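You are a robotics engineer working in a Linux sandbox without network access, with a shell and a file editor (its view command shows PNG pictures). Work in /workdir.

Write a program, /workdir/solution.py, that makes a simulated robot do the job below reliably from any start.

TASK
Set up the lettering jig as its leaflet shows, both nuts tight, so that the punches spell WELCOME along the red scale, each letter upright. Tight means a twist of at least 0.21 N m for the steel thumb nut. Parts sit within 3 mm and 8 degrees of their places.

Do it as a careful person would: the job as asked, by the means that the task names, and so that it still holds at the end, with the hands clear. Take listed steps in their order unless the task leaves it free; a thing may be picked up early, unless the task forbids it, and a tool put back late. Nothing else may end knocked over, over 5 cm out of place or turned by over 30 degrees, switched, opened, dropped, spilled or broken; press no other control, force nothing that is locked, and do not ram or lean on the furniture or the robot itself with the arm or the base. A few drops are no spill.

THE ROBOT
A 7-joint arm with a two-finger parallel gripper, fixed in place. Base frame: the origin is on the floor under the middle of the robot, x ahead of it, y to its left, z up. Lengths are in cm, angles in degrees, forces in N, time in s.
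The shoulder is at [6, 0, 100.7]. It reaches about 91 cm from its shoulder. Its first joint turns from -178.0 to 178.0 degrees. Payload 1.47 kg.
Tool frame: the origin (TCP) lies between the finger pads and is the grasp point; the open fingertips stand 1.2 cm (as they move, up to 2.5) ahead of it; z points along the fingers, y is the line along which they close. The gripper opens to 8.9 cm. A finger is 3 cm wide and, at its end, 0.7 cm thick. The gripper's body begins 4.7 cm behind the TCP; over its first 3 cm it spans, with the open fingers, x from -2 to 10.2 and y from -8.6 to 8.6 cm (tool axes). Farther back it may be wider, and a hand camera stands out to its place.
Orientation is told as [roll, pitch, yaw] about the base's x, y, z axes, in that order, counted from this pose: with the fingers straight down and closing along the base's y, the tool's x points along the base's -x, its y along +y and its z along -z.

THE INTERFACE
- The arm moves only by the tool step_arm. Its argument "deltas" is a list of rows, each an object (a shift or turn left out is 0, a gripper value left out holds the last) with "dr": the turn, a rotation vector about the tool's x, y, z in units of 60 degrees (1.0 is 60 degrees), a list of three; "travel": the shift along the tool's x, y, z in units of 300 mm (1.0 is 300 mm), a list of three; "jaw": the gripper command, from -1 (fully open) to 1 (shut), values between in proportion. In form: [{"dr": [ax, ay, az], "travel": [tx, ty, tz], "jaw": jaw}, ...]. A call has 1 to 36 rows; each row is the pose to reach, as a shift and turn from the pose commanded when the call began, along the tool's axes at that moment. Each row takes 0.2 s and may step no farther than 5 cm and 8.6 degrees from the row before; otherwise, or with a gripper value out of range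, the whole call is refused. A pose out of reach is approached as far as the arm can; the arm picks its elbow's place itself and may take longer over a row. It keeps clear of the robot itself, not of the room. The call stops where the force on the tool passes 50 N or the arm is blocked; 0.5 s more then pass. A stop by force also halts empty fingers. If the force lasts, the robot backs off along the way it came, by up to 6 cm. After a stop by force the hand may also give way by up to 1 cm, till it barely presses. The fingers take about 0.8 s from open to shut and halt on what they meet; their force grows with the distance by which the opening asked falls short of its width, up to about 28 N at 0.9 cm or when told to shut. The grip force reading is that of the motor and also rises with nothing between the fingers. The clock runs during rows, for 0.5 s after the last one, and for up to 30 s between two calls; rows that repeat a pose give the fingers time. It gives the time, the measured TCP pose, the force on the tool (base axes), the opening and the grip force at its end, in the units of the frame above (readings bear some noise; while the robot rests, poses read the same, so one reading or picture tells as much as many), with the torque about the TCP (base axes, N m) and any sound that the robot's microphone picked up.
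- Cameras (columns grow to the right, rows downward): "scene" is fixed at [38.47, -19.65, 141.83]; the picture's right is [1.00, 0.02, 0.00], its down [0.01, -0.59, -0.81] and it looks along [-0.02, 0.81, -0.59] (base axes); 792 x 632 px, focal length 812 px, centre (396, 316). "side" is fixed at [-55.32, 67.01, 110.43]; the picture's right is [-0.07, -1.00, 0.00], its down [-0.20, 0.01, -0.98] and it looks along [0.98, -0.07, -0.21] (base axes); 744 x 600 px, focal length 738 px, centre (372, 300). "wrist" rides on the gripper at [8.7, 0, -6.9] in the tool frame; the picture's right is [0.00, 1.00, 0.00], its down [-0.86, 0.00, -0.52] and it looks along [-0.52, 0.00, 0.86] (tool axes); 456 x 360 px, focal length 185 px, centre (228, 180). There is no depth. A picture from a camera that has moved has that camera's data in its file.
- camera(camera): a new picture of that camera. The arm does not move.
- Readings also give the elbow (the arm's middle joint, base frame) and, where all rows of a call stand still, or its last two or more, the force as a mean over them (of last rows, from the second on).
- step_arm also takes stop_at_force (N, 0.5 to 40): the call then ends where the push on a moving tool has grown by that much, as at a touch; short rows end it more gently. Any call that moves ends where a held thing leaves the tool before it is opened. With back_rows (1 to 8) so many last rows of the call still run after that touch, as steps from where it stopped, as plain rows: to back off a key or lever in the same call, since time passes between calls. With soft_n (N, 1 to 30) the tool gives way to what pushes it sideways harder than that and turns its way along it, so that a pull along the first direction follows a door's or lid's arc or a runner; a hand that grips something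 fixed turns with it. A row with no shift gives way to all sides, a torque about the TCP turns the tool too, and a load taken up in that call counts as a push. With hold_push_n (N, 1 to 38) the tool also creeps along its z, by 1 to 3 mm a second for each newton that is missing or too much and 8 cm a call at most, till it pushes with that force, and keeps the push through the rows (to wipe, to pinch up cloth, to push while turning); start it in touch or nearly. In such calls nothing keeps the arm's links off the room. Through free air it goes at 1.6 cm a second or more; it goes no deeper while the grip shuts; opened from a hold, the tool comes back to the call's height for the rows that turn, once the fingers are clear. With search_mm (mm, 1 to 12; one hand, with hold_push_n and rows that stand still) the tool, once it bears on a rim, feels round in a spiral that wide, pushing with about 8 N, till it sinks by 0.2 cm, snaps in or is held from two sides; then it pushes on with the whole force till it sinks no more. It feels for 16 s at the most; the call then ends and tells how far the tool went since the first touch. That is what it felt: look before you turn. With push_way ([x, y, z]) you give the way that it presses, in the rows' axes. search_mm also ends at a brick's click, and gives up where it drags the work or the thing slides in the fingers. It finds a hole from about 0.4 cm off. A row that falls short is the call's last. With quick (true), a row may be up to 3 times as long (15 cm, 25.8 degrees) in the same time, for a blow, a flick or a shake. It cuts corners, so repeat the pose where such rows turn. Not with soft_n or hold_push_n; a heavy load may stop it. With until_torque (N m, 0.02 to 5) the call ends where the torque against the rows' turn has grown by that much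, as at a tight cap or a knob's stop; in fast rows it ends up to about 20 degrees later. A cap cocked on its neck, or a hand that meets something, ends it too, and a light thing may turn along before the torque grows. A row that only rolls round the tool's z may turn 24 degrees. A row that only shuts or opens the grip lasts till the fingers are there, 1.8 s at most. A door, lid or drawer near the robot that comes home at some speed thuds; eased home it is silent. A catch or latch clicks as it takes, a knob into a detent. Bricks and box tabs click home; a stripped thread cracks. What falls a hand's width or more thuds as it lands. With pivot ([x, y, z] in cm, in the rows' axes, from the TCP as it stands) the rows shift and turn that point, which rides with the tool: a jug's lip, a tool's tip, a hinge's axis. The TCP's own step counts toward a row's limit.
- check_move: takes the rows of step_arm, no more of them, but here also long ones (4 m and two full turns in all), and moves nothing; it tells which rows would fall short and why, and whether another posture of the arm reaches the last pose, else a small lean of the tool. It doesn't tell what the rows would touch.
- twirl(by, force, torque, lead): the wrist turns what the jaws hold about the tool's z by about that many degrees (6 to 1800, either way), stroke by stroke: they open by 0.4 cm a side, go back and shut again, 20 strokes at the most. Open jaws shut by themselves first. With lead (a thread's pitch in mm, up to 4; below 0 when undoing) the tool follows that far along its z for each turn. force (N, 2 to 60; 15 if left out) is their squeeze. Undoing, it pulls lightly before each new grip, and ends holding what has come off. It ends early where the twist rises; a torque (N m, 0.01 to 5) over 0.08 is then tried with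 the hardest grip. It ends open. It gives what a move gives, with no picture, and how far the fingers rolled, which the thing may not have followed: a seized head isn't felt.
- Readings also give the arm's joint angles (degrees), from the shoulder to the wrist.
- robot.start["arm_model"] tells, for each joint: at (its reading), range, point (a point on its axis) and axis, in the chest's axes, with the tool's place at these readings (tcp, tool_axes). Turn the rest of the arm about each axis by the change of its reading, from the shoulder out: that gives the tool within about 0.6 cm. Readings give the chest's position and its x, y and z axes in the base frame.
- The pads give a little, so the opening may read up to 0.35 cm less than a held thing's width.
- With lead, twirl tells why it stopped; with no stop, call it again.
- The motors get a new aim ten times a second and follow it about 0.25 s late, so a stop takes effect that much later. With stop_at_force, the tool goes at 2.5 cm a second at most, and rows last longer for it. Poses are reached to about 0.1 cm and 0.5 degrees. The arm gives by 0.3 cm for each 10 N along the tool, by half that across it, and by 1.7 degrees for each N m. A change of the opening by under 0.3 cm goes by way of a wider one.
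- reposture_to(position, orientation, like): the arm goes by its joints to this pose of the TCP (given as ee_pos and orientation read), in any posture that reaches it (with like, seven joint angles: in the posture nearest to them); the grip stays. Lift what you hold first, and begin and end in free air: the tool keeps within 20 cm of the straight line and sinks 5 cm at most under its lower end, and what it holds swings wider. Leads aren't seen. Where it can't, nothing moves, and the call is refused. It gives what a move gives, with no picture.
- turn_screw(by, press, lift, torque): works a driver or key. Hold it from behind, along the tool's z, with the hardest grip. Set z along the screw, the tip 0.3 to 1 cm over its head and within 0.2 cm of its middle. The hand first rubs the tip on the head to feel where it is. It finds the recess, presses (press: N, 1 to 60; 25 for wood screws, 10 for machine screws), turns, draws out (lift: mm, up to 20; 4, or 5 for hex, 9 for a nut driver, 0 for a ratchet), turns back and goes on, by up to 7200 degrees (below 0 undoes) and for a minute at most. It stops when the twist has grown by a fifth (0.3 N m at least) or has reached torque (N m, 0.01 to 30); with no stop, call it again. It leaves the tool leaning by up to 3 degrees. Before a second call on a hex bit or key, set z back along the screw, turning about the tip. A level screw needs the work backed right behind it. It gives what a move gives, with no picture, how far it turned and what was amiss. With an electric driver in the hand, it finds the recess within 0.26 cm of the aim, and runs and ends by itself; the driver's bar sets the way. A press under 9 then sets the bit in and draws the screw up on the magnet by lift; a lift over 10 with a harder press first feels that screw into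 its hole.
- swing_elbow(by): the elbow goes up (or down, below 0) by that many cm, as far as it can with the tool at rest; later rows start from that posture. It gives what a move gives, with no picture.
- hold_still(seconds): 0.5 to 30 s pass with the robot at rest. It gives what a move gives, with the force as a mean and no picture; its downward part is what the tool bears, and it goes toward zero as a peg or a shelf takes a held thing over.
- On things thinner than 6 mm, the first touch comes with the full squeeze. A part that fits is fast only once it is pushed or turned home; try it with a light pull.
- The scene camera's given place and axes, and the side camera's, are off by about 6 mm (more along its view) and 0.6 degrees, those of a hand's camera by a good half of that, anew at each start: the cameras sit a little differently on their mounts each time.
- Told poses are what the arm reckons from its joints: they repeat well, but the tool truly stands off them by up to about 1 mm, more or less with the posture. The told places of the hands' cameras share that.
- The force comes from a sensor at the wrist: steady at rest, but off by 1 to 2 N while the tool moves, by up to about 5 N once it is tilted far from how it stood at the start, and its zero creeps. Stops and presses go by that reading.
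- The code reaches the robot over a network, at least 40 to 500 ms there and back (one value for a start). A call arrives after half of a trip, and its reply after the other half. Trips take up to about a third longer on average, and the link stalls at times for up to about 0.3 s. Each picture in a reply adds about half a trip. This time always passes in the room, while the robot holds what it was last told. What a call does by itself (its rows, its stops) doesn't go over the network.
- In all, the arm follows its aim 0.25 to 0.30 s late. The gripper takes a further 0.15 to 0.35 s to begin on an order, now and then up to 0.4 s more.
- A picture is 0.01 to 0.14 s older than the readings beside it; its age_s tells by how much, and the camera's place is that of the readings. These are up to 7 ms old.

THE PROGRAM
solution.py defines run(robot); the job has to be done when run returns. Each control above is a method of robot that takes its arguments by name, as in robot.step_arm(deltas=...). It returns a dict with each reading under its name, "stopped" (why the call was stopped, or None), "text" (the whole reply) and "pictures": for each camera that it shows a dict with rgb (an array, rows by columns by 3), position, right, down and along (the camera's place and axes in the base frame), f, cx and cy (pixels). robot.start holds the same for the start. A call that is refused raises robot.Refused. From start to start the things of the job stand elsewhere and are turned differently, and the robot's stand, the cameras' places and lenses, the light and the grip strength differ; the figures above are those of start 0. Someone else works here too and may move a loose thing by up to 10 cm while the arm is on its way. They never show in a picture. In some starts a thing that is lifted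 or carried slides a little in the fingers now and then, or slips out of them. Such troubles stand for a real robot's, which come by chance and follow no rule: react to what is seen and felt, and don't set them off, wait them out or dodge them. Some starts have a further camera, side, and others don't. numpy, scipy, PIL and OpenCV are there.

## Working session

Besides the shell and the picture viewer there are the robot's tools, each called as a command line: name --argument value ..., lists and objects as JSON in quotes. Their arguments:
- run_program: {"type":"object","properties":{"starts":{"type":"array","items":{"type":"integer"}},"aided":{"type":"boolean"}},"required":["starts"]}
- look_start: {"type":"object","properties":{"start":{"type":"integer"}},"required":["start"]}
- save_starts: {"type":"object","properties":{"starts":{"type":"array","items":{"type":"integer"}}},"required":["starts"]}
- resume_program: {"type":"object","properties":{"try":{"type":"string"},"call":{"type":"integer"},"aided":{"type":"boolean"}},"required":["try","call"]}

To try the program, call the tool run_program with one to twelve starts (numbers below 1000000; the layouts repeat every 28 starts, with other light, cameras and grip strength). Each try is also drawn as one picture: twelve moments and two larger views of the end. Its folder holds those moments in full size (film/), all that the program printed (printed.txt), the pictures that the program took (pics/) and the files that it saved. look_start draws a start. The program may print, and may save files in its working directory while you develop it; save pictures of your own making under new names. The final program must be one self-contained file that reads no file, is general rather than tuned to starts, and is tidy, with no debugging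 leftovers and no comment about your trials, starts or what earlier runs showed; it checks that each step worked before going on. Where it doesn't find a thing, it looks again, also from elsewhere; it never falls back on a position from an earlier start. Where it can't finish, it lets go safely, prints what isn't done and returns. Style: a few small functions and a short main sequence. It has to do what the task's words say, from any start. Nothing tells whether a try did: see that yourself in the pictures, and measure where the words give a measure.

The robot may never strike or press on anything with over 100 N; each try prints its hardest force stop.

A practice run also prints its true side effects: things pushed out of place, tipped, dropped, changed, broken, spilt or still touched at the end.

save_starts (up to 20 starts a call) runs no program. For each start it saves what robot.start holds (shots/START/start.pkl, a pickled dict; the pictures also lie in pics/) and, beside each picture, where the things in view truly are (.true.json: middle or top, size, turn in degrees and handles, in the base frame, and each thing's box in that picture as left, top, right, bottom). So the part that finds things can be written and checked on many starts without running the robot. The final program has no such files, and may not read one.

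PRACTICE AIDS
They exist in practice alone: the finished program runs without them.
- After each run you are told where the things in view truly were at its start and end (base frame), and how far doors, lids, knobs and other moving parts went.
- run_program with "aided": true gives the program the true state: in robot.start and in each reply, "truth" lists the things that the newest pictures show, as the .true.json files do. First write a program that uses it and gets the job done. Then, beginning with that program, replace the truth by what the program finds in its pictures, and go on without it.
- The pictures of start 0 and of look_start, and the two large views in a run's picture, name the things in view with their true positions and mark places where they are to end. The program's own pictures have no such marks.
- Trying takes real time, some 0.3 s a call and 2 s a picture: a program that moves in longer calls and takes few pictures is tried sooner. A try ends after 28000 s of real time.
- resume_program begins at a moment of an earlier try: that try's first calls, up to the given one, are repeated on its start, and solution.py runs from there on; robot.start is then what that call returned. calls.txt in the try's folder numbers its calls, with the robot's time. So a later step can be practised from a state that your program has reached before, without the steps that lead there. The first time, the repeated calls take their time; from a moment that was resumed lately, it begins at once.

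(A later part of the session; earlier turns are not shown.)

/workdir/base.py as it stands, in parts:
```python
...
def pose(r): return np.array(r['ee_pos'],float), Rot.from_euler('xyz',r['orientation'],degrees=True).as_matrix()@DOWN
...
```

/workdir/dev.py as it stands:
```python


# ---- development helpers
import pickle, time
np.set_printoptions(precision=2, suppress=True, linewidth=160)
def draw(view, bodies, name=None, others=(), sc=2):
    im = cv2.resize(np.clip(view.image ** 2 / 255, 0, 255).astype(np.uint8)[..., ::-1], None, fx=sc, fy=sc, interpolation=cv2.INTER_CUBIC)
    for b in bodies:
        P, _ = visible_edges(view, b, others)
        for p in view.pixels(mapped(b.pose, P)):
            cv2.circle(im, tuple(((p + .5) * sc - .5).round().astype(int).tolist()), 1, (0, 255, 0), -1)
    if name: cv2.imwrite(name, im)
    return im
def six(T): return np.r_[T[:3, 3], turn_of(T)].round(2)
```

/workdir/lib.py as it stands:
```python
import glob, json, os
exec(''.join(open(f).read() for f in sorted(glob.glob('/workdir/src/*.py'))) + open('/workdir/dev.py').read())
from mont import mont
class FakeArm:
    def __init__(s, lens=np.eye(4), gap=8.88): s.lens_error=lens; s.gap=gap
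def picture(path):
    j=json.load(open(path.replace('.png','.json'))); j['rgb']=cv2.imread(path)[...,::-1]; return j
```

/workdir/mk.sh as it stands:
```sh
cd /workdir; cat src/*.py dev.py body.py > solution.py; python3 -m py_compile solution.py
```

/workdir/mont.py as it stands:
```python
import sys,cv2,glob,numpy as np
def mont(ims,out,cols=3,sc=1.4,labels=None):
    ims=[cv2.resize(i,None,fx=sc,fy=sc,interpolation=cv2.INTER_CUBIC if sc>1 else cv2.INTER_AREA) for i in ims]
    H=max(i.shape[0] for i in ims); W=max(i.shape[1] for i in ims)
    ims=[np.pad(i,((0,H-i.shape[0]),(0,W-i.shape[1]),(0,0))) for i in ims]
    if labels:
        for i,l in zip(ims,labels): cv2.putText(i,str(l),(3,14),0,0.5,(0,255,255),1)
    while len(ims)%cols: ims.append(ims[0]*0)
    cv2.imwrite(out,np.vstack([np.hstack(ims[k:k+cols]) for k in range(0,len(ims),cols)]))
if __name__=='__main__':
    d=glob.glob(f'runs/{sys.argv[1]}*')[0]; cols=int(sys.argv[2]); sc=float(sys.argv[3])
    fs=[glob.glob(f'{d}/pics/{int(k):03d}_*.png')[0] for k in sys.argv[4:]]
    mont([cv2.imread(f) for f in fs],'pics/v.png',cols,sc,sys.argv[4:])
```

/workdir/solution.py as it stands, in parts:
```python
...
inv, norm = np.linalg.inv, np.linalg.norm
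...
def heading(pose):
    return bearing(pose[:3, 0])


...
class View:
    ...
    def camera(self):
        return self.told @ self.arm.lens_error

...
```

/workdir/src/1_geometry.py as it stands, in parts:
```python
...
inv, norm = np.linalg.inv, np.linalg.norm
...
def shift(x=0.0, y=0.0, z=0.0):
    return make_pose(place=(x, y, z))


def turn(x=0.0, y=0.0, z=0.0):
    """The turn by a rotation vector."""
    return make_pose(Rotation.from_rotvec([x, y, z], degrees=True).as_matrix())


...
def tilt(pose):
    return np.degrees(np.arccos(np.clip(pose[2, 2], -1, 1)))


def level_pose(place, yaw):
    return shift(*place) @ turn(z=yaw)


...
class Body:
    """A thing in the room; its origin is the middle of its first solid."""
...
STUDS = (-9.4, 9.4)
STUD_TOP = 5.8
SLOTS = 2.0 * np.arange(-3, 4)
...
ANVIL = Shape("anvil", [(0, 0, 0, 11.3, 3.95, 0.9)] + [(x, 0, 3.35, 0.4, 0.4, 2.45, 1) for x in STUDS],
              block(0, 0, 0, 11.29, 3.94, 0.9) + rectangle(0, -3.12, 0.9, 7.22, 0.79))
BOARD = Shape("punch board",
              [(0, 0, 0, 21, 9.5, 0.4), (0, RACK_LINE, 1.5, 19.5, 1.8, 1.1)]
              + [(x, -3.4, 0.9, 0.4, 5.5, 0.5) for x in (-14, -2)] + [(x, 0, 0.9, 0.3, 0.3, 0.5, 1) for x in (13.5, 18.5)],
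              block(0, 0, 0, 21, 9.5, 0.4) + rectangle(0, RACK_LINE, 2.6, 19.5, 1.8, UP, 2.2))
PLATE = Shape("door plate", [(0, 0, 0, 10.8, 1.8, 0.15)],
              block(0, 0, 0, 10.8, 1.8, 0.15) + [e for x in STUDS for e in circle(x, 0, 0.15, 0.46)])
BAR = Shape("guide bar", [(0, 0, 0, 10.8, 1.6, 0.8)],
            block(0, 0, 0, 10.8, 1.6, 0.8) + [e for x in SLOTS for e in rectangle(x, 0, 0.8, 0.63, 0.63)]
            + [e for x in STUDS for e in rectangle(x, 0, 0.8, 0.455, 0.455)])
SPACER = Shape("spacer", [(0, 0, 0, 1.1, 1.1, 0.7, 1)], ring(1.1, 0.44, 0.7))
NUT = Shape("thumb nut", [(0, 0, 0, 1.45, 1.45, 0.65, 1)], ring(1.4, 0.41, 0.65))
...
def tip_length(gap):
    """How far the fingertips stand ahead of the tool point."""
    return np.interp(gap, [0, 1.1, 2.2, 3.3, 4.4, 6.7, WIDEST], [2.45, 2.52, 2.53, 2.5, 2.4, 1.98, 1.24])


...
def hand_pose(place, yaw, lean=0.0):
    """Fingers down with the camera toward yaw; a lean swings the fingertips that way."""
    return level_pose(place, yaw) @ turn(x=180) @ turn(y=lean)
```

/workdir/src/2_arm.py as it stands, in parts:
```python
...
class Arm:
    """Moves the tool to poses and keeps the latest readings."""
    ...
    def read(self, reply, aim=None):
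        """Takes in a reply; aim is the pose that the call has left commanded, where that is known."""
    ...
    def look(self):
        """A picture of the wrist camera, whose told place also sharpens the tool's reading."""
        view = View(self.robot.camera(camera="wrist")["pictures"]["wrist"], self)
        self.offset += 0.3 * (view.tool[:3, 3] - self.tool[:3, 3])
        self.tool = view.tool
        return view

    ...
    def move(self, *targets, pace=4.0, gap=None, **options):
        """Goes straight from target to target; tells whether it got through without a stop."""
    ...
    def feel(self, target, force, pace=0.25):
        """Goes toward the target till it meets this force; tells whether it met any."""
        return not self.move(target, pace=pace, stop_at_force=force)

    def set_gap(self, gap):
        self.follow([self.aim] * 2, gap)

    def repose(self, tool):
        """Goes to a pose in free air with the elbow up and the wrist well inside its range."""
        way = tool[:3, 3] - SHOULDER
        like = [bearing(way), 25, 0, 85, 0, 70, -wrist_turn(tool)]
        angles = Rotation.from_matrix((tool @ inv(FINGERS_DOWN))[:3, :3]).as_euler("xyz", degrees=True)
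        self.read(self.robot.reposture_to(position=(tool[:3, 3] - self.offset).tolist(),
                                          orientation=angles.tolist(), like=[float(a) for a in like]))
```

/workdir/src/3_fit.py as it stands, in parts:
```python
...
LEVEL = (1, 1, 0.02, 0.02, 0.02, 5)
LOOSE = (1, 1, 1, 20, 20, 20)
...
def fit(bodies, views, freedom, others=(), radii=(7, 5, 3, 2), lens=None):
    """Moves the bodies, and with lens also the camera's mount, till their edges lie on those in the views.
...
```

resume_program --try "runs/013_start5" --call 10

```text
start 5: the program ran to its end; ended at 93 s after 29 calls; force stops 0; side effects: jig plate is still touched; picture: runs/014_start5/film.png
truly, at the start (base frame, cm): blank door plate middle [32.8, 30.0, 75.9], turned -45.0 degrees; blue guide bar middle [30.7, 24.7, 74.8], turned -43.0 degrees; black spacer middle [48.2, 19.7, 75.5], turned -171.0 degrees; black spacer middle [38.2, 33.5, 75.5], turned 170.0 degrees; green letter punch middle [38.7, 43.3, 78.4], turned -45.0 degrees; red letter punch middle [41.9, 40.2, 78.4], turned -45.0 degrees; red letter punch middle [45.0, 37.1, 78.4], turned -45.0 degrees; yellow letter punch middle [48.1, 33.9, 78.4], turned -45.0 degrees; purple letter punch middle [51.2, 30.8, 78.4], turned -45.0 degrees; orange letter punch middle [57.4, 24.6, 78.4], turned -45.0 degrees; blue letter punch middle [60.5, 21.5, 78.4], turned -45.0 degrees; steel thumb nut middle [43.9, 44.9, 74.7], turned -50.0 degrees; steel thumb nut middle [40.3, 17.0, 74.8], turned -111.0 degrees; jig anvil middle [21.2, 57.3, 77.3], turned -45.0 degrees; white letter punch middle [35.6, 46.4, 78.4], turned -45.0 degrees; jig leaflet middle [34.6, 71.4, 87.9], turned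 -45.0 degrees
truly, at the end (base frame, cm): blank door plate middle [21.1, 57.1, 77.4], turned -43.0 degrees; blue guide bar middle [30.7, 24.7, 74.8], turned -43.0 degrees; black spacer middle [48.2, 19.7, 75.5], turned -171.0 degrees; black spacer middle [38.2, 33.5, 75.5], turned 169.0 degrees; green letter punch middle [38.7, 43.3, 78.4], turned -45.0 degrees; red letter punch middle [41.9, 40.2, 78.4], turned -45.0 degrees; red letter punch middle [45.0, 37.1, 78.4], turned -45.0 degrees; yellow letter punch middle [48.1, 33.9, 78.4], turned -45.0 degrees; purple letter punch middle [51.2, 30.8, 78.4], turned -45.0 degrees; orange letter punch middle [57.4, 24.6, 78.4], turned -45.0 degrees; blue letter punch middle [60.5, 21.5, 78.4], turned -45.0 degrees; steel thumb nut middle [43.9, 44.9, 74.7], turned -50.0 degrees; steel thumb nut middle [40.3, 17.0, 74.8], turned -111.0 degrees; jig anvil middle [21.1, 57.1, 77.3], turned -44.0 degrees; white letter punch middle [35.6, 46.4, 78.4], turned -45.0 degrees; jig leaflet middle [34.6, 71.4, 87.9], turned -45.0 degrees
135.2]
ft_force: [0.2, -0.5, -0.4]
mean force: [0.35, -0.95, 1.52]
torque: [-0.04, 0.04, 0.0]
finger_gap: 3.59
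finger_force: 27.9
joint angles: [74.2, 37.0, 0.9, 96.2, -0.4, 47.6, 120.0]
elbow: [11.9, 20.98, 120.89]
joints allow a turn about the tool's z of: [80.0, -330.0]
the tool went since the first touch: [-0.01, -0.04, -2.79]
chest position: [-0.0, 0.01, 100.7]
chest axes: [[1.0, 0.0, 0.0], [0.0, 1.0, 0.0], [0.0, 0.0, 1.0]]
stopped in row 3: it sank and bears again, or is held from two sides; the commanded pose is now the measured one
search pose [-0.01 -0.    0.1  -0.48  0.28  0.21] slid [-0.05  0.02 -0.   -0.75 -0.13 -0.12] [0.93] [ 0.2 -0.5 -0.4] [-0.04  0.04  0.  ]
up None
above pose [-0.11  0.01  5.12  0.57  0.07 -0.72] slid [-0.02  0.   -0.    0.51 -0.04 -0.04] [0.87] [-0.1  0.3 -1.5] [-0.05 -0.02  0.01]
t: 61.2
ee_pos: [21.25, 57.44, 81.07]
orientation: [1.3, 0.9, 134.6]
ft_force: [0.5, 0.0, 0.7]
mean force: [0.66, -0.63, 2.18]
torque: [0.0, 0.12, 0.0]
finger_gap: 3.59
finger_force: 28.3
joint angles: [74.6, 35.0, 0.7, 94.4, -0.6, 52.1, 121.0]
elbow: [11.5, 20.39, 121.69]
joints allow a turn about the tool's z of: [80.0, -330.0]
the tool went since the first touch: [-0.05, -0.06, -1.99]
chest position: [-0.0, 0.01, 100.7]
chest axes: [[1.0, 0.0, 0.0], [0.0, 1.0, 0.0], [0.0, 0.0, 1.0]]
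stopped in row 3: it sank and bears again, or is held from two sides; the commanded pose is now the measured one
search pose [-0.09 -0.    2.87 -0.28  0.18 -0.25] slid [-0.04  0.01  0.02 -0.56  0.62 -0.03] [0.83] [0.5 0.  0.7] [0.   0.12 0.  ]
up None
above pose [-0.01  0.03  5.1  -0.09  0.12  0.33] slid [ 0.    0.   -0.01  0.05  0.04 -0.02] [0.88] [ 0.2 -0.2 -1.5] [0.02 0.03 0.  ]
t: 89.2
ee_pos: [21.14, 57.41, 78.28]
orientation: [0.0, 0.1, 135.9]
ft_force: [-2.1, -2.1, 5.1]
mean force: [0.03, -0.44, 3.34]
torque: [0.1, 0.08, -1.2]
finger_gap: 3.59
finger_force: 28.2
joint angles: [74.4, 36.7, 1.0, 97.1, -0.9, 46.3, 119.9]
elbow: [11.81, 20.91, 121.11]
joints allow a turn about the tool's z of: [90.0, -320.0]
the tool went since the first touch: [-0.14, 0.09, -0.05]
chest position: [-0.01, 0.0, 100.7]
chest axes: [[1.0, 0.0, 0.0001], [0.0, 1.0, 0.0001], [-0.0001, -0.0001, 1.0]]
search pose [-0.09 -0.02  0.05  1.15  0.34  0.5 ] slid [ 0.03  0.02 -0.01 -0.   -0.56 -0.59] [0.94] [-2.1 -2.1  5.1] [ 0.1   0.08 -1.2 ]
up stopped in row 7: the force on the tool changed by as much as was asked; the commanded pose now lies on the row's line, as far along as the tool got
```

```bash
cd /workdir && d=$(ls -d runs/* | tail -1); echo $d; cat $d/printed.txt | cut -c1-420 | grep -v -E '^(t:|ee_pos|orientation|ft_force|torque|finger|joint|elbow|chest)'
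```

```text
runs/014_start5
[0.86]
above pose [-0.1   0.04  5.09  0.39 -0.08  0.09] slid [-0.01 -0.   -0.    0.3  -0.01 -0.01] [0.89] [ 0.5 -0.2 -1.1] [0.03 0.07 0.  ]
mean force: [0.34, -0.53, 0.43]
the tool went since the first touch: [-0.08, -0.22, -4.74]
stopped in row 3: it sank and bears again, or is held from two sides; the commanded pose is now the measured one
search pose [-0.02 -0.11  0.06 -0.15  0.56  0.02] slid [-0.05  0.02  0.   -1.12  0.28 -0.03] [0.92] [0.4 0.1 1.1] [0.1  0.03 0.  ]
up None
above pose [ 0.06 -0.04  5.08 -0.22 -0.02  0.68] slid [-0.    0.   -0.   -0.12 -0.01 -0.03] [0.86] [ 0.4 -0.1 -1.2] [0.02 0.06 0.  ]
mean force: [0.35, -0.95, 1.52]
the tool went since the first touch: [-0.01, -0.04, -2.79]
stopped in row 3: it sank and bears again, or is held from two sides; the commanded pose is now the measured one
search pose [-0.01 -0.    0.1  -0.48  0.28  0.21] slid [-0.05  0.02 -0.   -0.75 -0.13 -0.12] [0.93] [ 0.2 -0.5 -0.4] [-0.04  0.04  0.  ]
up None
above pose [-0.11  0.01  5.12  0.57  0.07 -0.72] slid [-0.02  0.   -0.    0.51 -0.04 -0.04] [0.87] [-0.1  0.3 -1.5] [-0.05 -0.02  0.01]
mean force: [0.66, -0.63, 2.18]
the tool went since the first touch: [-0.05, -0.06, -1.99]
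stopped in row 3: it sank and bears again, or is held from two sides; the commanded pose is now the measured one
search pose [-0.09 -0.    2.87 -0.28  0.18 -0.25] slid [-0.04  0.01  0.02 -0.56  0.62 -0.03] [0.83] [0.5 0.  0.7] [0.   0.12 0.  ]
up None
above pose [-0.01  0.03  5.1  -0.09  0.12  0.33] slid [ 0.    0.   -0.01  0.05  0.04 -0.02] [0.88] [ 0.2 -0.2 -1.5] [0.02 0.03 0.  ]
mean force: [0.03, -0.44, 3.34]
the tool went since the first touch: [-0.14, 0.09, -0.05]
search pose [-0.09 -0.02  0.05  1.15  0.34  0.5 ] slid [ 0.03  0.02 -0.01 -0.   -0.56 -0.59] [0.94] [-2.1 -2.1  5.1] [ 0.1   0.08 -1.2 ]
up stopped in row 7: the force on the tool changed by as much as was asked; the commanded pose now lies on the row's line, as far along as the tool got
```

```bash
cd /workdir && ls runs/013_start5/*.png | tr '\n' ' '; python3 - <<'EOF'
from lib import *
f=sorted(glob.glob('runs/013_start5/pics/*_wrist.png'))
ims=[]
for p,k in zip(f[-7:],range(7)):
    im=cv2.imread(p); ims.append(cv2.resize(im[130:290,148:308],None,fx=3,fy=3,interpolation=cv2.INTER_CUBIC))
for k in (19,20): ims.append(cv2.resize(cv2.imread('runs/013_start5/a%d.png'%k)[260:580,296:616],None,fx=1.5,fy=1.5))
mont(ims,'pics/v.png',3,1.0)
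EOF
```

```text
runs/013_start5/a1.png runs/013_start5/a10.png runs/013_start5/a11.png runs/013_start5/a12.png runs/013_start5/a13.png runs/013_start5/a14.png runs/013_start5/a15.png runs/013_start5/a16.png runs/013_start5/a17.png runs/013_start5/a18.png runs/013_start5/a19.png runs/013_start5/a2.png runs/013_start5/a20.png runs/013_start5/a21.png runs/013_start5/a3.png runs/013_start5/a4.png runs/013_start5/a5.png runs/013_start5/a6.png runs/013_start5/a7.png runs/013_start5/a8.png runs/013_start5/a9.png runs/013_start5/film.png 
```

View /workdir/pics/v.png

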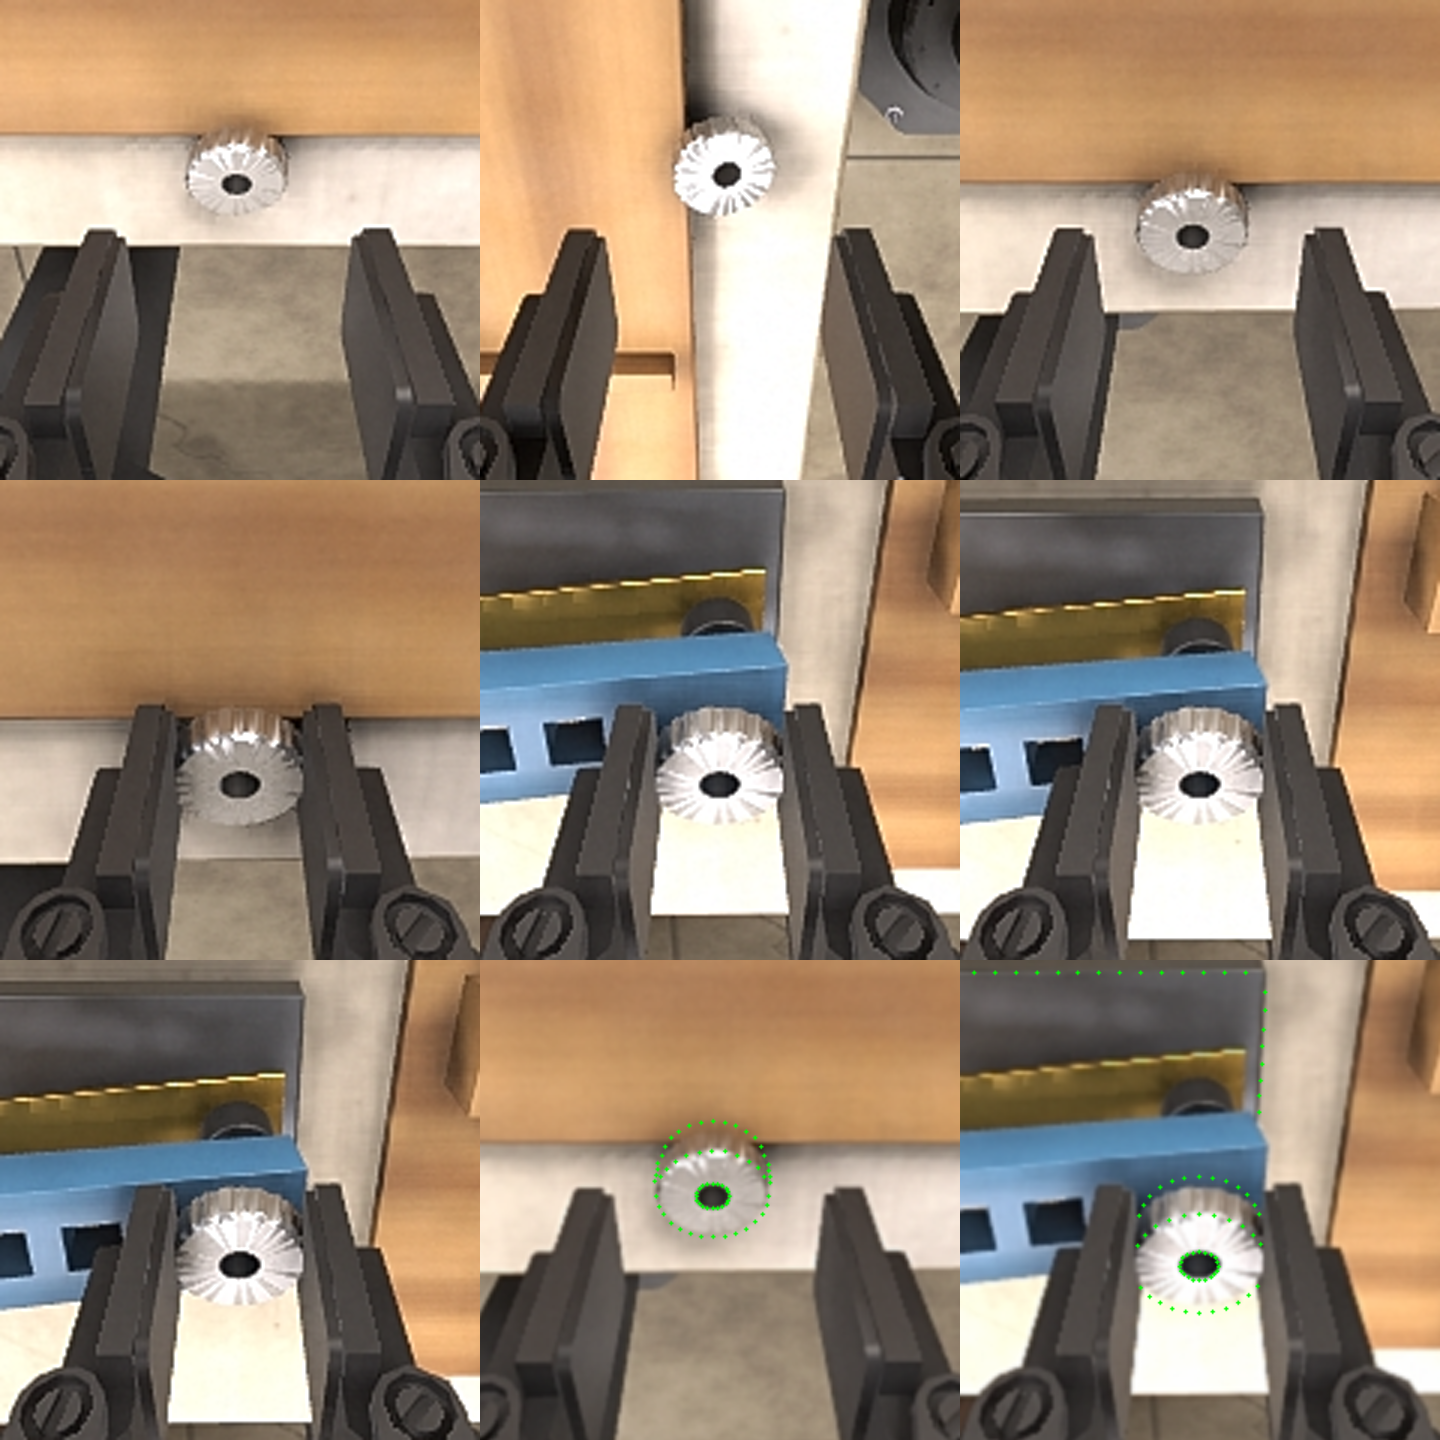

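```bash
cd /workdir && sed -i 's/^NUT = .*/NUT = Shape("thumb nut", [(0, 0, 0, 1.35, 1.35, 0.6, 1)], ring(1.31, 0.4, 0.6))/; s/^STUD_TOP = 5.8/STUD_TOP = 5.72/' src/1_geometry.py && cat > body.py <<'EOF'
def short(t): return ' | '.join(l for l in t.split('\n') if not l.startswith(('t:','ee_pos','orientation','joint','elbow','chest')))
def run(robot):
    a=Arm(robot)
    A=Body(ANVIL,level_pose((21.245,57.343,74.9),-45.08)); B=Body(BOARD,level_pose((43.149,29.025,74.4),-45.05))
    P=Body(PLATE,level_pose((32.8,30.024,75.95),-45.05)); G=Body(BAR,level_pose((30.673,24.78,74.8),-43.55))
    S=[Body(SPACER,B.pose@shift(10.2,-3,1.1)),Body(SPACER,B.pose@shift(-6.6,-.3,1.1))]
    a.lens_error=shift(.039,-.184,.678)@turn(-.112,-.081,.264)
    n=[0]
    def snap(v,bs,others=()):
        n[0]+=1; draw(v,bs,'a%d.png'%n[0],others)
    def go(T,**k):
        hi=lambda T: shift(z=max(0,89-T[2,3]))@T
        a.move(hi(a.aim),hi(T),T,**k)
    def pick(b,grip,gap,free):
        go(shift(z=3)@b.pose@grip,gap=gap); v=a.look(); print(b.shape.name,fit([b],[v],free),six(b.pose)); snap(v,[b])
        print(a.feel(b.pose@grip,4,pace=1)); a.set_gap(0); a.look(); H=inv(a.tool)@b.pose; print('gap',a.gap,a.force)
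        a.move(shift(z=4)@a.aim,pace=1.5); return H
    def put(b,H,W,free,others):
        top=shift(z=A.pose[2,3]+STUD_TOP+b.shape.half[2]-W[2,3])@W
        go(shift(z=.8)@top@inv(H)); v=a.look(); b.pose=a.tool@H
        print('held',fit([b],[v],free),six(inv(a.tool@H)@b.pose)); H=inv(a.tool)@b.pose; snap(v,[b,A],others+[b])
        a.move(shift(z=.3)@top@inv(H)); a.look(); print('off',six(inv(top)@a.tool@H))
        print('feel',a.feel(shift(z=-.3)@W@inv(H),4),six(inv(W)@a.tool@H),a.force,a.torque)
        if b.shape is NUT: return
        if (inv(top)@a.tool@H)[2,3]>-.3:
            a.read(robot.step_arm(deltas=[{}]*3,hold_push_n=6,search_mm=2.5)); print(short(a.text),six(inv(W)@a.tool@H))
        if (inv(W)@a.tool@H)[2,3]>.3:
            a.read(robot.step_arm(deltas=[{}]*20,hold_push_n=8,soft_n=2)); print(short(a.text),six(inv(W)@a.tool@H))
        a.set_gap(a.gap+1); a.move(shift(z=6)@a.aim); b.pose=W
        v=a.look(); print('after',fit([b],[v],LOOSE),six(inv(W)@b.pose)); snap(v,[b,A],others+[b]); b.pose=W
    a.repose(hand_pose((35,40,100),-45))
    H=pick(P,shift(0,0,-.25)@turn(x=180)@shift(0,0,-tip_length(3.6)),4.8,LEVEL)
    put(P,H,A.pose@shift(0,0,1.05),(.5,.3,.3,3,3,3),[])
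    for s,x in zip(S,STUDS):
        s.pose=level_pose(s.place,45)
        H=pick(s,shift(0,0,-.5)@turn(x=180)@shift(0,0,-tip_length(2.2)),3.6,(1,1,.02,.02,.02,.02))
        put(s,H,A.pose@shift(x,0,1.9)@turn(z=90),(.3,.1,.05,1,1,.01),[P])
    H=pick(G,shift(0,0,-.6)@turn(x=180)@shift(0,0,-tip_length(3.2)),4.0,LEVEL)
    put(G,H,A.pose@shift(0,0,3.4),(.5,.3,.3,3,3,3),[P])
    N=Body(NUT,level_pose((40.3,17.0,74.8),45))
    go(hand_pose(N.place+(0,0,7),45),gap=4.5); v1=a.look(); go(hand_pose(N.place+(0,0,7),-45)); v2=a.look()
    print('nut',fit([N],[v1,v2],LOOSE),six(N.pose),tilt(N.pose)); snap(v1,[N]); snap(v2,[N])
    H=pick(N,shift(0,0,-.3)@turn(x=180)@shift(0,0,-tip_length(2.7)),4.2,(.1,.1,.1,1,1,.02))
    put(N,H,A.pose@shift(9.4,0,4.8)@turn(z=90),(.15,.1,.15,1,5,.01),[P,G])
EOF
sh mk.sh
```

```text
(no output)
```

run_program --starts '[5]'

```text
start 5: the program ran to its end; ended at 179 s after 78 calls; force stops 0; side effects: jig nut1 is still touched; picture: runs/015_start5/film.png
truly, at the start (base frame, cm): blank door plate middle [32.8, 30.0, 75.9], turned -45.0 degrees; blue guide bar middle [30.7, 24.7, 74.8], turned -43.0 degrees; black spacer middle [48.2, 19.7, 75.5], turned -171.0 degrees; black spacer middle [38.2, 33.5, 75.5], turned 170.0 degrees; green letter punch middle [38.7, 43.3, 78.4], turned -45.0 degrees; red letter punch middle [41.9, 40.2, 78.4], turned -45.0 degrees; red letter punch middle [45.0, 37.1, 78.4], turned -45.0 degrees; yellow letter punch middle [48.1, 33.9, 78.4], turned -45.0 degrees; purple letter punch middle [51.2, 30.8, 78.4], turned -45.0 degrees; orange letter punch middle [57.4, 24.6, 78.4], turned -45.0 degrees; blue letter punch middle [60.5, 21.5, 78.4], turned -45.0 degrees; steel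 thumb nut middle [43.9, 44.9, 74.7], turned -50.0 degrees; steel thumb nut middle [40.3, 17.0, 74.8], turned -111.0 degrees; jig anvil middle [21.2, 57.3, 77.3], turned -45.0 degrees; white letter punch middle [35.6, 46.4, 78.4], turned -45.0 degrees; jig leaflet middle [34.6, 71.4, 87.9], turned -45.0 degrees
truly, at the end (base frame, cm): blank door plate middle [21.2, 57.4, 78.8], turned -45.0 degrees; blue guide bar middle [21.3, 57.3, 80.6], turned -45.0 degrees; black spacer middle [14.6, 64.0, 79.7], turned -171.0 degrees; black spacer middle [35.1, 37.9, 75.5], turned 145.0 degrees; green letter punch middle [38.7, 43.3, 78.4], turned -45.0 degrees; red letter punch middle [41.9, 40.2, 78.4], turned -45.0 degrees; red letter punch middle [45.0, 37.1, 78.4], turned -45.0 degrees; yellow letter punch middle [48.1, 33.9, 78.4], turned -45.0 degrees; purple letter punch middle [51.2, 30.8, 78.4], turned -45.0 degrees; orange letter punch middle [57.4, 24.6, 78.4], turned -45.0 degrees; blue letter punch middle [60.5, 21.5, 78.4], turned -45.0 degrees; steel thumb nut middle [43.9, 44.9, 74.7], turned -50.0 degrees; steel thumb nut middle [28.0, 50.7, 81.4], turned -113.0 degrees; white letter punch middle [35.6, 46.4, 78.4], turned -45.0 degrees; jig anvil middle [21.2, 57.3, 77.3], turned -45.0 degrees; jig leaflet middle [34.6, 71.4, 87.9], turned -45.0 degrees
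.71, -1.64, 5.69] | torque: [0.24, 0.29, 0.23] | finger_gap: 3.59 | finger_force: 27.8 [-0.02 -0.    2.85  0.31  0.3  -0.11]
after [0.83] [-0.06  0.04  2.91  0.49 -0.06 -0.15]
spacer [1.] [48.12 19.72 75.5  -0.    0.   45.  ]
False
gap 2.16 [0.1 0.  0.8]
held [0.96] [-0.03 -0.   -0.03  0.    0.04  0.  ]
off [-0.01 -0.07  0.23  0.03  0.05  0.05]
feel True [-0.03 -0.02  2.86 -0.03  0.12  0.06] [ 0.  -0.2  0.7] [-0.01  0.01  0.  ]
ft_force: [0.8, 0.2, 7.5] | mean force: [0.41, -1.04, 7.45] | torque: [-0.1, 0.06, 0.01] | finger_gap: 2.16 | finger_force: 27.5 [-0.03 -0.01  2.86  0.17 -0.28  0.06]
after [0.5] [-0.24  0.01  0.07 -1.77 16.31 -0.01]
spacer [0.99] [38.16 33.54 75.5  -0.    0.   45.  ]
False
gap 2.16 [ 0.4 -0.5  1. ]
held [0.] [ 0.01  0.   -0.    0.   -0.    0.  ]
off [ 0.18 -0.04  0.62  0.08 -0.5   0.1 ]
feel True [ 0.17 -0.06  4.51  0.03 -0.39  0.04] [ 0.3 -0.7  1.6] [0.03 0.07 0.01]
ft_force: [2.6, -3.3, 7.1] | mean force: [1.78, -2.55, 6.54] | torque: [-0.04, 0.01, 0.0] | finger_gap: 0.0 | finger_force: 22.5 | the tool went since the first touch: [-0.01, -0.02, 0.0] [ 0.15 -0.05  4.5   0.03 -0.49 -0.26]
ft_force: [1.2, -1.0, 7.7] | mean force: [1.2, -1.51, 7.75] | torque: [-0.03, 0.06, 0.0] | finger_gap: 0.0 | finger_force: 22.2 [ 0.16 -0.06  4.5   0.23 -0.59 -0.06]
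after [0.38] [ 0.02 -0.18  0.66 20.12 19.4  -0.97]
guide bar [0.97] [ 30.7   24.79  74.8    0.     0.   -43.51]
True
gap 3.21 [ 0.1 -0.5  2. ]
held [0.93] [-0.   -0.03  0.01 -0.05  0.03 -0.04]
off [-0.03 -0.04  0.25 -0.11 -0.24  0.24]
feel True [-0.06 -0.03  2.9  -0.22 -0.04  0.26] [ 0.   0.  -1.2] [0.05 0.08 0.  ]
ft_force: [0.4, 0.7, -0.8] | mean force: [0.89, -1.05, 3.4] | torque: [0.07, 0.1, -0.02] | finger_gap: 3.21 | finger_force: 27.8 | the tool went since the first touch: [0.06, -0.18, -0.42] | stopped in row 3: it sank and bears again, or is held from two sides; the commanded pose is now the measured one [ 0.07 -0.05  2.29  0.27  1.66  0.56]
ft_force: [0.3, -1.3, 5.5] | mean force: [0.02, -1.44, 5.14] | torque: [0.06, 0.14, 0.0] | finger_gap: 3.21 | finger_force: 28.1 [ 0.06 -0.01  2.28  0.27  1.56  0.46]
after [0.51] [ 0.16 -0.15  0.85 -9.67 -4.12  0.71]
nut [0.76] [40.23 17.01 74.84  4.26 -4.99 45.23] 6.395757762529956
thumb nut [0.61] [40.25 16.96 74.86  4.04 -4.99 45.22]
True
gap 2.65 [-0.2  0.2  2.7]
held [0.7] [-0.08 -0.01 -0.02 -0.32 -4.15  0.  ]
off [ 0.01 -0.03  0.36 -0.03 -0.3   0.11]
feel True [ 0.02 -0.02  1.73 -0.01 -0.26  0.04] [ 0.5 -0.3  0.6] [0.04 0.07 0.  ]
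```

```bash
cd /workdir && d=$(ls -d runs/* | tail -1); echo $d; head -24 $d/printed.txt | cut -c1-420; tail -5 $d/calls.txt
```

```text
runs/015_start5
door plate [0.97] [ 32.8   30.03  75.95   0.     0.   -45.08]
False
gap 3.59 [ 0.1 -0.3  0.7]
held [0.9] [ 0.08 -0.01 -0.04  0.83  0.22  0.21]
off [-0.02 -0.03  0.27  0.16  0.08  0.2 ]
feel True [ 0.01 -0.05  2.87  0.01  0.1  -0.31] [ 0.3 -0.4 -0.5] [0.04 0.07 0.02]
ft_force: [-0.6, -1.7, 6.0] | mean force: [-0.71, -1.64, 5.69] | torque: [0.24, 0.29, 0.23] | finger_gap: 3.59 | finger_force: 27.8 [-0.02 -0.    2.85  0.31  0.3  -0.11]
after [0.83] [-0.06  0.04  2.91  0.49 -0.06 -0.15]
spacer [1.] [48.12 19.72 75.5  -0.    0.   45.  ]
False
gap 2.16 [0.1 0.  0.8]
held [0.96] [-0.03 -0.   -0.03  0.    0.04  0.  ]
off [-0.01 -0.07  0.23  0.03  0.05  0.05]
feel True [-0.03 -0.02  2.86 -0.03  0.12  0.06] [ 0.  -0.2  0.7] [-0.01  0.01  0.  ]
ft_force: [0.8, 0.2, 7.5] | mean force: [0.41, -1.04, 7.45] | torque: [-0.1, 0.06, 0.01] | finger_gap: 2.16 | finger_force: 27.5 [-0.03 -0.01  2.86  0.17 -0.28  0.06]
after [0.5] [-0.24  0.01  0.07 -1.77 16.31 -0.01]
spacer [0.99] [38.16 33.54 75.5  -0.    0.   45.  ]
False
gap 2.16 [ 0.4 -0.5  1. ]
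held [0.] [ 0.01  0.   -0.    0.   -0.    0.  ]
off [ 0.18 -0.04  0.62  0.08 -0.5   0.1 ]
feel True [ 0.17 -0.06  4.51  0.03 -0.39  0.04] [ 0.3 -0.7  1.6] [0.03 0.07 0.01]
ft_force: [2.6, -3.3, 7.1] | mean force: [1.78, -2.55, 6.54] | torque: [-0.04, 0.01, 0.0] | finger_gap: 0.0 | finger_force: 22.5 | the tool went since the first touch: [-0.01, -0.02, 0.0] [ 0.15 -0.05  4.5   0.03 -0.49 -0.26]
ft_force: [1.2, -1.0, 7.7] | mean force: [1.2, -1.51, 7.75] | torque: [-0.03, 0.06, 0.0] | finger_gap: 0.0 | finger_force: 22.2 [ 0.16 -0.06  4.5   0.23 -0.59 -0.06]
74 174.3 s step_arm
75 174.8 s camera
76 176.3 s step_arm
77 176.8 s camera
78 178.5 s step_arm
```

```bash
cd /workdir && python3 - <<'EOF'
s=open('body.py').read()
i=s.index("        print('feel',a.feel"); j=s.index("        a.set_gap(a.gap+1)")
s=s[:i]+"""        for k in range(4):
            print('feel',a.feel(shift(z=-.3-(inv(W)@a.tool@H)[2,3])@a.aim,4),six(inv(W)@a.tool@H),a.force,a.torque)
            if b.shape is NUT: return True
            if (inv(W)@a.tool@H)[2,3]<.3: break
            a.read(robot.step_arm(deltas=[{}]*3,hold_push_n=6,search_mm=2.5)); print(short(a.text),six(inv(W)@a.tool@H))
            if (inv(W)@a.tool@H)[2,3]<.3: break
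"""+s[j:]
s=s.replace("others+[b]); b.pose=W\n","others+[b]); b.pose=W; return True\n")
s=s.replace("go(shift(z=.8)@top@inv(H)); v=a.look(); b.pose=a.tool@H\n","""go(shift(z=.8)@top@inv(H))
        if a.stopped or a.gap<1:
            print('lost',a.stopped); a.move(shift(z=5)@a.aim,gap=4); r=robot.camera(camera='scene')
            T=[t for t in r['truth'] if b.shape.name in t['name'] and np.hypot(*(np.array(t['centre'])-A.place)[:2])>12]; print(T)
            t=min(T,key=lambda t:norm((t['centre']-a.tool[:3,3])[:2])); b.pose=level_pose(t['centre'],heading(b.pose)); return False
        v=a.look(); b.pose=a.tool@H
""")
s=s.replace("""        H=pick(s,shift(0,0,-.5)@turn(x=180)@shift(0,0,-tip_length(2.2)),3.6,(1,1,.02,.02,.02,.02))
        put(s,H,A.pose@shift(x,0,1.9)@turn(z=90),(.3,.1,.05,1,1,.01),[P])""","""        while not put(s,pick(s,shift(0,0,-.5)@turn(x=180)@shift(0,0,-tip_length(2.2)),3.6,(1,1,.02,.02,.02,.02)),A.pose@shift(x,0,1.9)@turn(z=90),(.3,.1,.05,1,1,.01),[P]): pass""")
s=s.replace("go(hand_pose(N.place+(0,0,7),45),gap=4.5); v1=a.look(); go(hand_pose(N.place+(0,0,7),-45))","go(hand_pose(N.place+(0,0,7),45),gap=4.5); v1=a.look(); go(hand_pose(N.place+(0,0,7),-45))")
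open('body.py','w').write(s)
EOF
sh mk.sh; grep -n "truth" runs/*/solution.py | head -3
```

```text
runs/004_start0/solution.py:29:    T={x['name']:x for x in robot.start['truth']}
```

run_program --starts '[5]' --aided true

```text
start 5: the program crashed; ended at 110 s after 51 calls; force stops 0; side effects: none; picture: runs/016_start5/film.png
truly, at the start (base frame, cm): blank door plate middle [32.8, 30.0, 75.9], turned -45.0 degrees; blue guide bar middle [30.7, 24.7, 74.8], turned -43.0 degrees; black spacer middle [48.2, 19.7, 75.5], turned -171.0 degrees; black spacer middle [38.2, 33.5, 75.5], turned 170.0 degrees; green letter punch middle [38.7, 43.3, 78.4], turned -45.0 degrees; red letter punch middle [41.9, 40.2, 78.4], turned -45.0 degrees; red letter punch middle [45.0, 37.1, 78.4], turned -45.0 degrees; yellow letter punch middle [48.1, 33.9, 78.4], turned -45.0 degrees; purple letter punch middle [51.2, 30.8, 78.4], turned -45.0 degrees; orange letter punch middle [57.4, 24.6, 78.4], turned -45.0 degrees; blue letter punch middle [60.5, 21.5, 78.4], turned -45.0 degrees; steel thumb nut middle [43.9, 44.9, 74.7], turned -50.0 degrees; steel thumb nut middle [40.3, 17.0, 74.8], turned -111.0 degrees; jig anvil middle [21.2, 57.3, 77.3], turned -45.0 degrees; white letter punch middle [35.6, 46.4, 78.4], turned -45.0 degrees; jig leaflet middle [34.6, 71.4, 87.9], turned -45.0 degrees
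truly, at the end (base frame, cm): blank door plate middle [21.2, 57.3, 75.9], turned -45.0 degrees; blue guide bar middle [30.7, 24.7, 74.8], turned -43.0 degrees; black spacer middle [9.7, 56.5, 74.7], turned -35.0 degrees; black spacer middle [14.6, 63.9, 76.8], turned 169.0 degrees; green letter punch middle [38.7, 43.3, 78.4], turned -45.0 degrees; red letter punch middle [41.9, 40.2, 78.4], turned -45.0 degrees; red letter punch middle [45.0, 37.1, 78.4], turned -45.0 degrees; yellow letter punch middle [48.1, 33.9, 78.4], turned -45.0 degrees; purple letter punch middle [51.2, 30.8, 78.4], turned -45.0 degrees; orange letter punch middle [57.4, 24.6, 78.4], turned -45.0 degrees; blue letter punch middle [60.5, 21.5, 78.4], turned -45.0 degrees; steel thumb nut middle [43.9, 44.9, 74.7], turned -50.0 degrees; steel thumb nut middle [40.3, 17.0, 74.8], turned -111.0 degrees; white letter punch middle [35.6, 46.4, 78.4], turned -45.0 degrees; jig anvil middle [21.2, 57.3, 77.3], turned -45.0 degrees; jig leaflet middle [34.6, 71.4, 87.9], turned -45.0 degrees
bears again, or is held from two sides; the commanded pose is now the measured one [-0.03 -0.12  2.86  0.23  0.03  0.29]
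feel True [-0.03 -0.09  2.86  0.23  0.03  0.39] [ 0.1 -0.5 -1.8] [0.07 0.01 0.  ]
ft_force: [0.3, 0.6, -1.4] | mean force: [0.06, -1.41, 2.61] | torque: [-0.05, 0.04, 0.0] | finger_gap: 3.59 | finger_force: 27.9 | the tool went since the first touch: [0.0, -0.14, -2.78] | stopped in row 3: it sank and bears again, or is held from two sides; the commanded pose is now the measured one [ 0.05 -0.09  0.07  0.73  0.22  0.19]
after [0.91] [-0.04 -0.01 -0.    0.18 -0.03 -0.05]
spacer [0.99] [48.14 19.72 75.5  -0.    0.   45.  ]
False
gap 2.16 [ 0.5 -0.2  0.8]
lost stopped in row 18: the held thing left the tool; the commanded pose is now the measured one
[{'name': 'black spacer', 'centre': [38.2, 33.5, 75.5], 'size': [2.2, 2.2, 1.4], 'yaw': 170.0, 'tilt': 0, 'foot_top_z': [74.8, 76.2]}]
spacer [1.] [38.14 33.52 75.5  -0.    0.   45.  ]
False
gap 2.16 [ 0.4 -0.2  0.4]
held [0.98] [-0.01  0.04 -0.03 -0.07 -0.09 -0.  ]
off [ 0.01 -0.04  0.17 -0.07 -0.11  0.04]
feel True [-0.03 -0.01  2.48 -0.15 -0.01 -0.  ] [ 0.3 -0.2  0.7] [-0.03  0.09  0.  ]
ft_force: [0.0, 0.4, 1.5] | mean force: [-0.06, -0.95, 4.45] | torque: [0.05, 0.05, 0.01] | finger_gap: 2.16 | finger_force: 28.4 | the tool went since the first touch: [-0.03, -0.13, 0.01] | stopped in row 3: it sank and bears again, or is held from two sides; the commanded pose is now the measured one [-0.1  -0.05 -0.04  0.35 -0.81  0.  ]
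after [0.9] [-0.19 -0.08 -0.24 -0.1   2.86  6.75]
spacer [0.01] [38.41 33.77 75.5   0.   -0.   45.  ]
False
gap 0.0 [ 0.3 -0.4  0.7]
lost None
[]
Traceback (most recent call last):
  File "solution.py", line 462, in run
    while not put(s,pick(s,shift(0,0,-.5)@turn(x=180)@shift(0,0,-tip_length(2.2)),3.6,(1,1,.02,.02,.02,.02)),A.pose@shift(x,0,1.9)@turn(z=90),(.3,.1,.05,1,1,.01),[P]): pass
              ~~~^^^^^^^^^^^^^^^^^^^^^^^^^^^^^^^^^^^^^^^^^^^^^^^^^^^^^^^^^^^^^^^^^^^^^^^^^^^^^^^^^^^^^^^^^^^^^^^^^^^^^^^^^^^^^^^^^^^^^^^^^^^^^^^^^^^^^^^^^^^^^^^^^^^^^
  File "solution.py", line 445, in put
    t=min(T,key=lambda t:norm((t['centre']-a.tool[:3,3])[:2])); b.pose=level_pose(t['centre'],heading(b.pose)); return False
ValueError: min() iterable argument is empty
```

```bash
cd /workdir && d=$(ls -d runs/* | tail -1); echo $d; head -24 $d/printed.txt | cut -c1-420; tail -5 $d/calls.txt
```

```text
runs/016_start5
door plate [0.97] [ 32.8   30.03  75.95   0.     0.   -45.11]
False
gap 3.59 [ 0.4 -0.7  2. ]
held [0.93] [ 0.06 -0.08 -0.03  0.69  0.1  -0.02]
off [-0.09 -0.02  0.4   0.01  0.12  0.01]
feel True [-0.05 -0.01  4.77 -0.07  0.13 -0.01] [ 0.4  0.2 -1.6] [-0.04  0.07  0.02]
ft_force: [0.1, -0.1, -1.5] | mean force: [0.81, -1.49, 2.09] | torque: [0.03, -0.02, -0.01] | finger_gap: 3.59 | finger_force: 28.2 | the tool went since the first touch: [-0.07, -0.11, -1.94] | stopped in row 3: it sank and bears again, or is held from two sides; the commanded pose is now the measured one [-0.03 -0.12  2.86  0.23  0.03  0.29]
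feel True [-0.03 -0.09  2.86  0.23  0.03  0.39] [ 0.1 -0.5 -1.8] [0.07 0.01 0.  ]
ft_force: [0.3, 0.6, -1.4] | mean force: [0.06, -1.41, 2.61] | torque: [-0.05, 0.04, 0.0] | finger_gap: 3.59 | finger_force: 27.9 | the tool went since the first touch: [0.0, -0.14, -2.78] | stopped in row 3: it sank and bears again, or is held from two sides; the commanded pose is now the measured one [ 0.05 -0.09  0.07  0.73  0.22  0.19]
after [0.91] [-0.04 -0.01 -0.    0.18 -0.03 -0.05]
spacer [0.99] [48.14 19.72 75.5  -0.    0.   45.  ]
False
gap 2.16 [ 0.5 -0.2  0.8]
lost stopped in row 18: the held thing left the tool; the commanded pose is now the measured one
[{'name': 'black spacer', 'centre': [38.2, 33.5, 75.5], 'size': [2.2, 2.2, 1.4], 'yaw': 170.0, 'tilt': 0, 'foot_top_z': [74.8, 76.2]}]
spacer [1.] [38.14 33.52 75.5  -0.    0.   45.  ]
False
gap 2.16 [ 0.4 -0.2  0.4]
held [0.98] [-0.01  0.04 -0.03 -0.07 -0.09 -0.  ]
off [ 0.01 -0.04  0.17 -0.07 -0.11  0.04]
feel True [-0.03 -0.01  2.48 -0.15 -0.01 -0.  ] [ 0.3 -0.2  0.7] [-0.03  0.09  0.  ]
ft_force: [0.0, 0.4, 1.5] | mean force: [-0.06, -0.95, 4.45] | torque: [0.05, 0.05, 0.01] | finger_gap: 2.16 | finger_force: 28.4 | the tool went since the first touch: [-0.03, -0.13, 0.01] | stopped in row 3: it sank and bears again, or is held from two sides; the commanded pose is now the measured one [-0.1  -0.05 -0.04  0.35 -0.81  0.  ]
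after [0.9] [-0.19 -0.08 -0.24 -0.1   2.86  6.75]
spacer [0.01] [38.41 33.77 75.5   0.   -0.   45.  ]
47 102.5 s camera
48 104.3 s step_arm
49 107.2 s step_arm
50 108.6 s step_arm
51 109.1 s camera
```

```bash
cd /workdir && python3 - <<'EOF'
s=open('body.py').read()
s=s.replace("r=robot.camera(camera='scene')","a.move(shift(z=10)@a.aim); r=robot.camera(camera='wrist'); a.move(shift(z=-10)@a.aim)")
s=s.replace("np.hypot(*(np.array(t['centre'])-A.place)[:2])>12]","t['centre'][2]<76.5]")
open('body.py','w').write(s)
EOF
sh mk.sh
```

```text
(no output)
```

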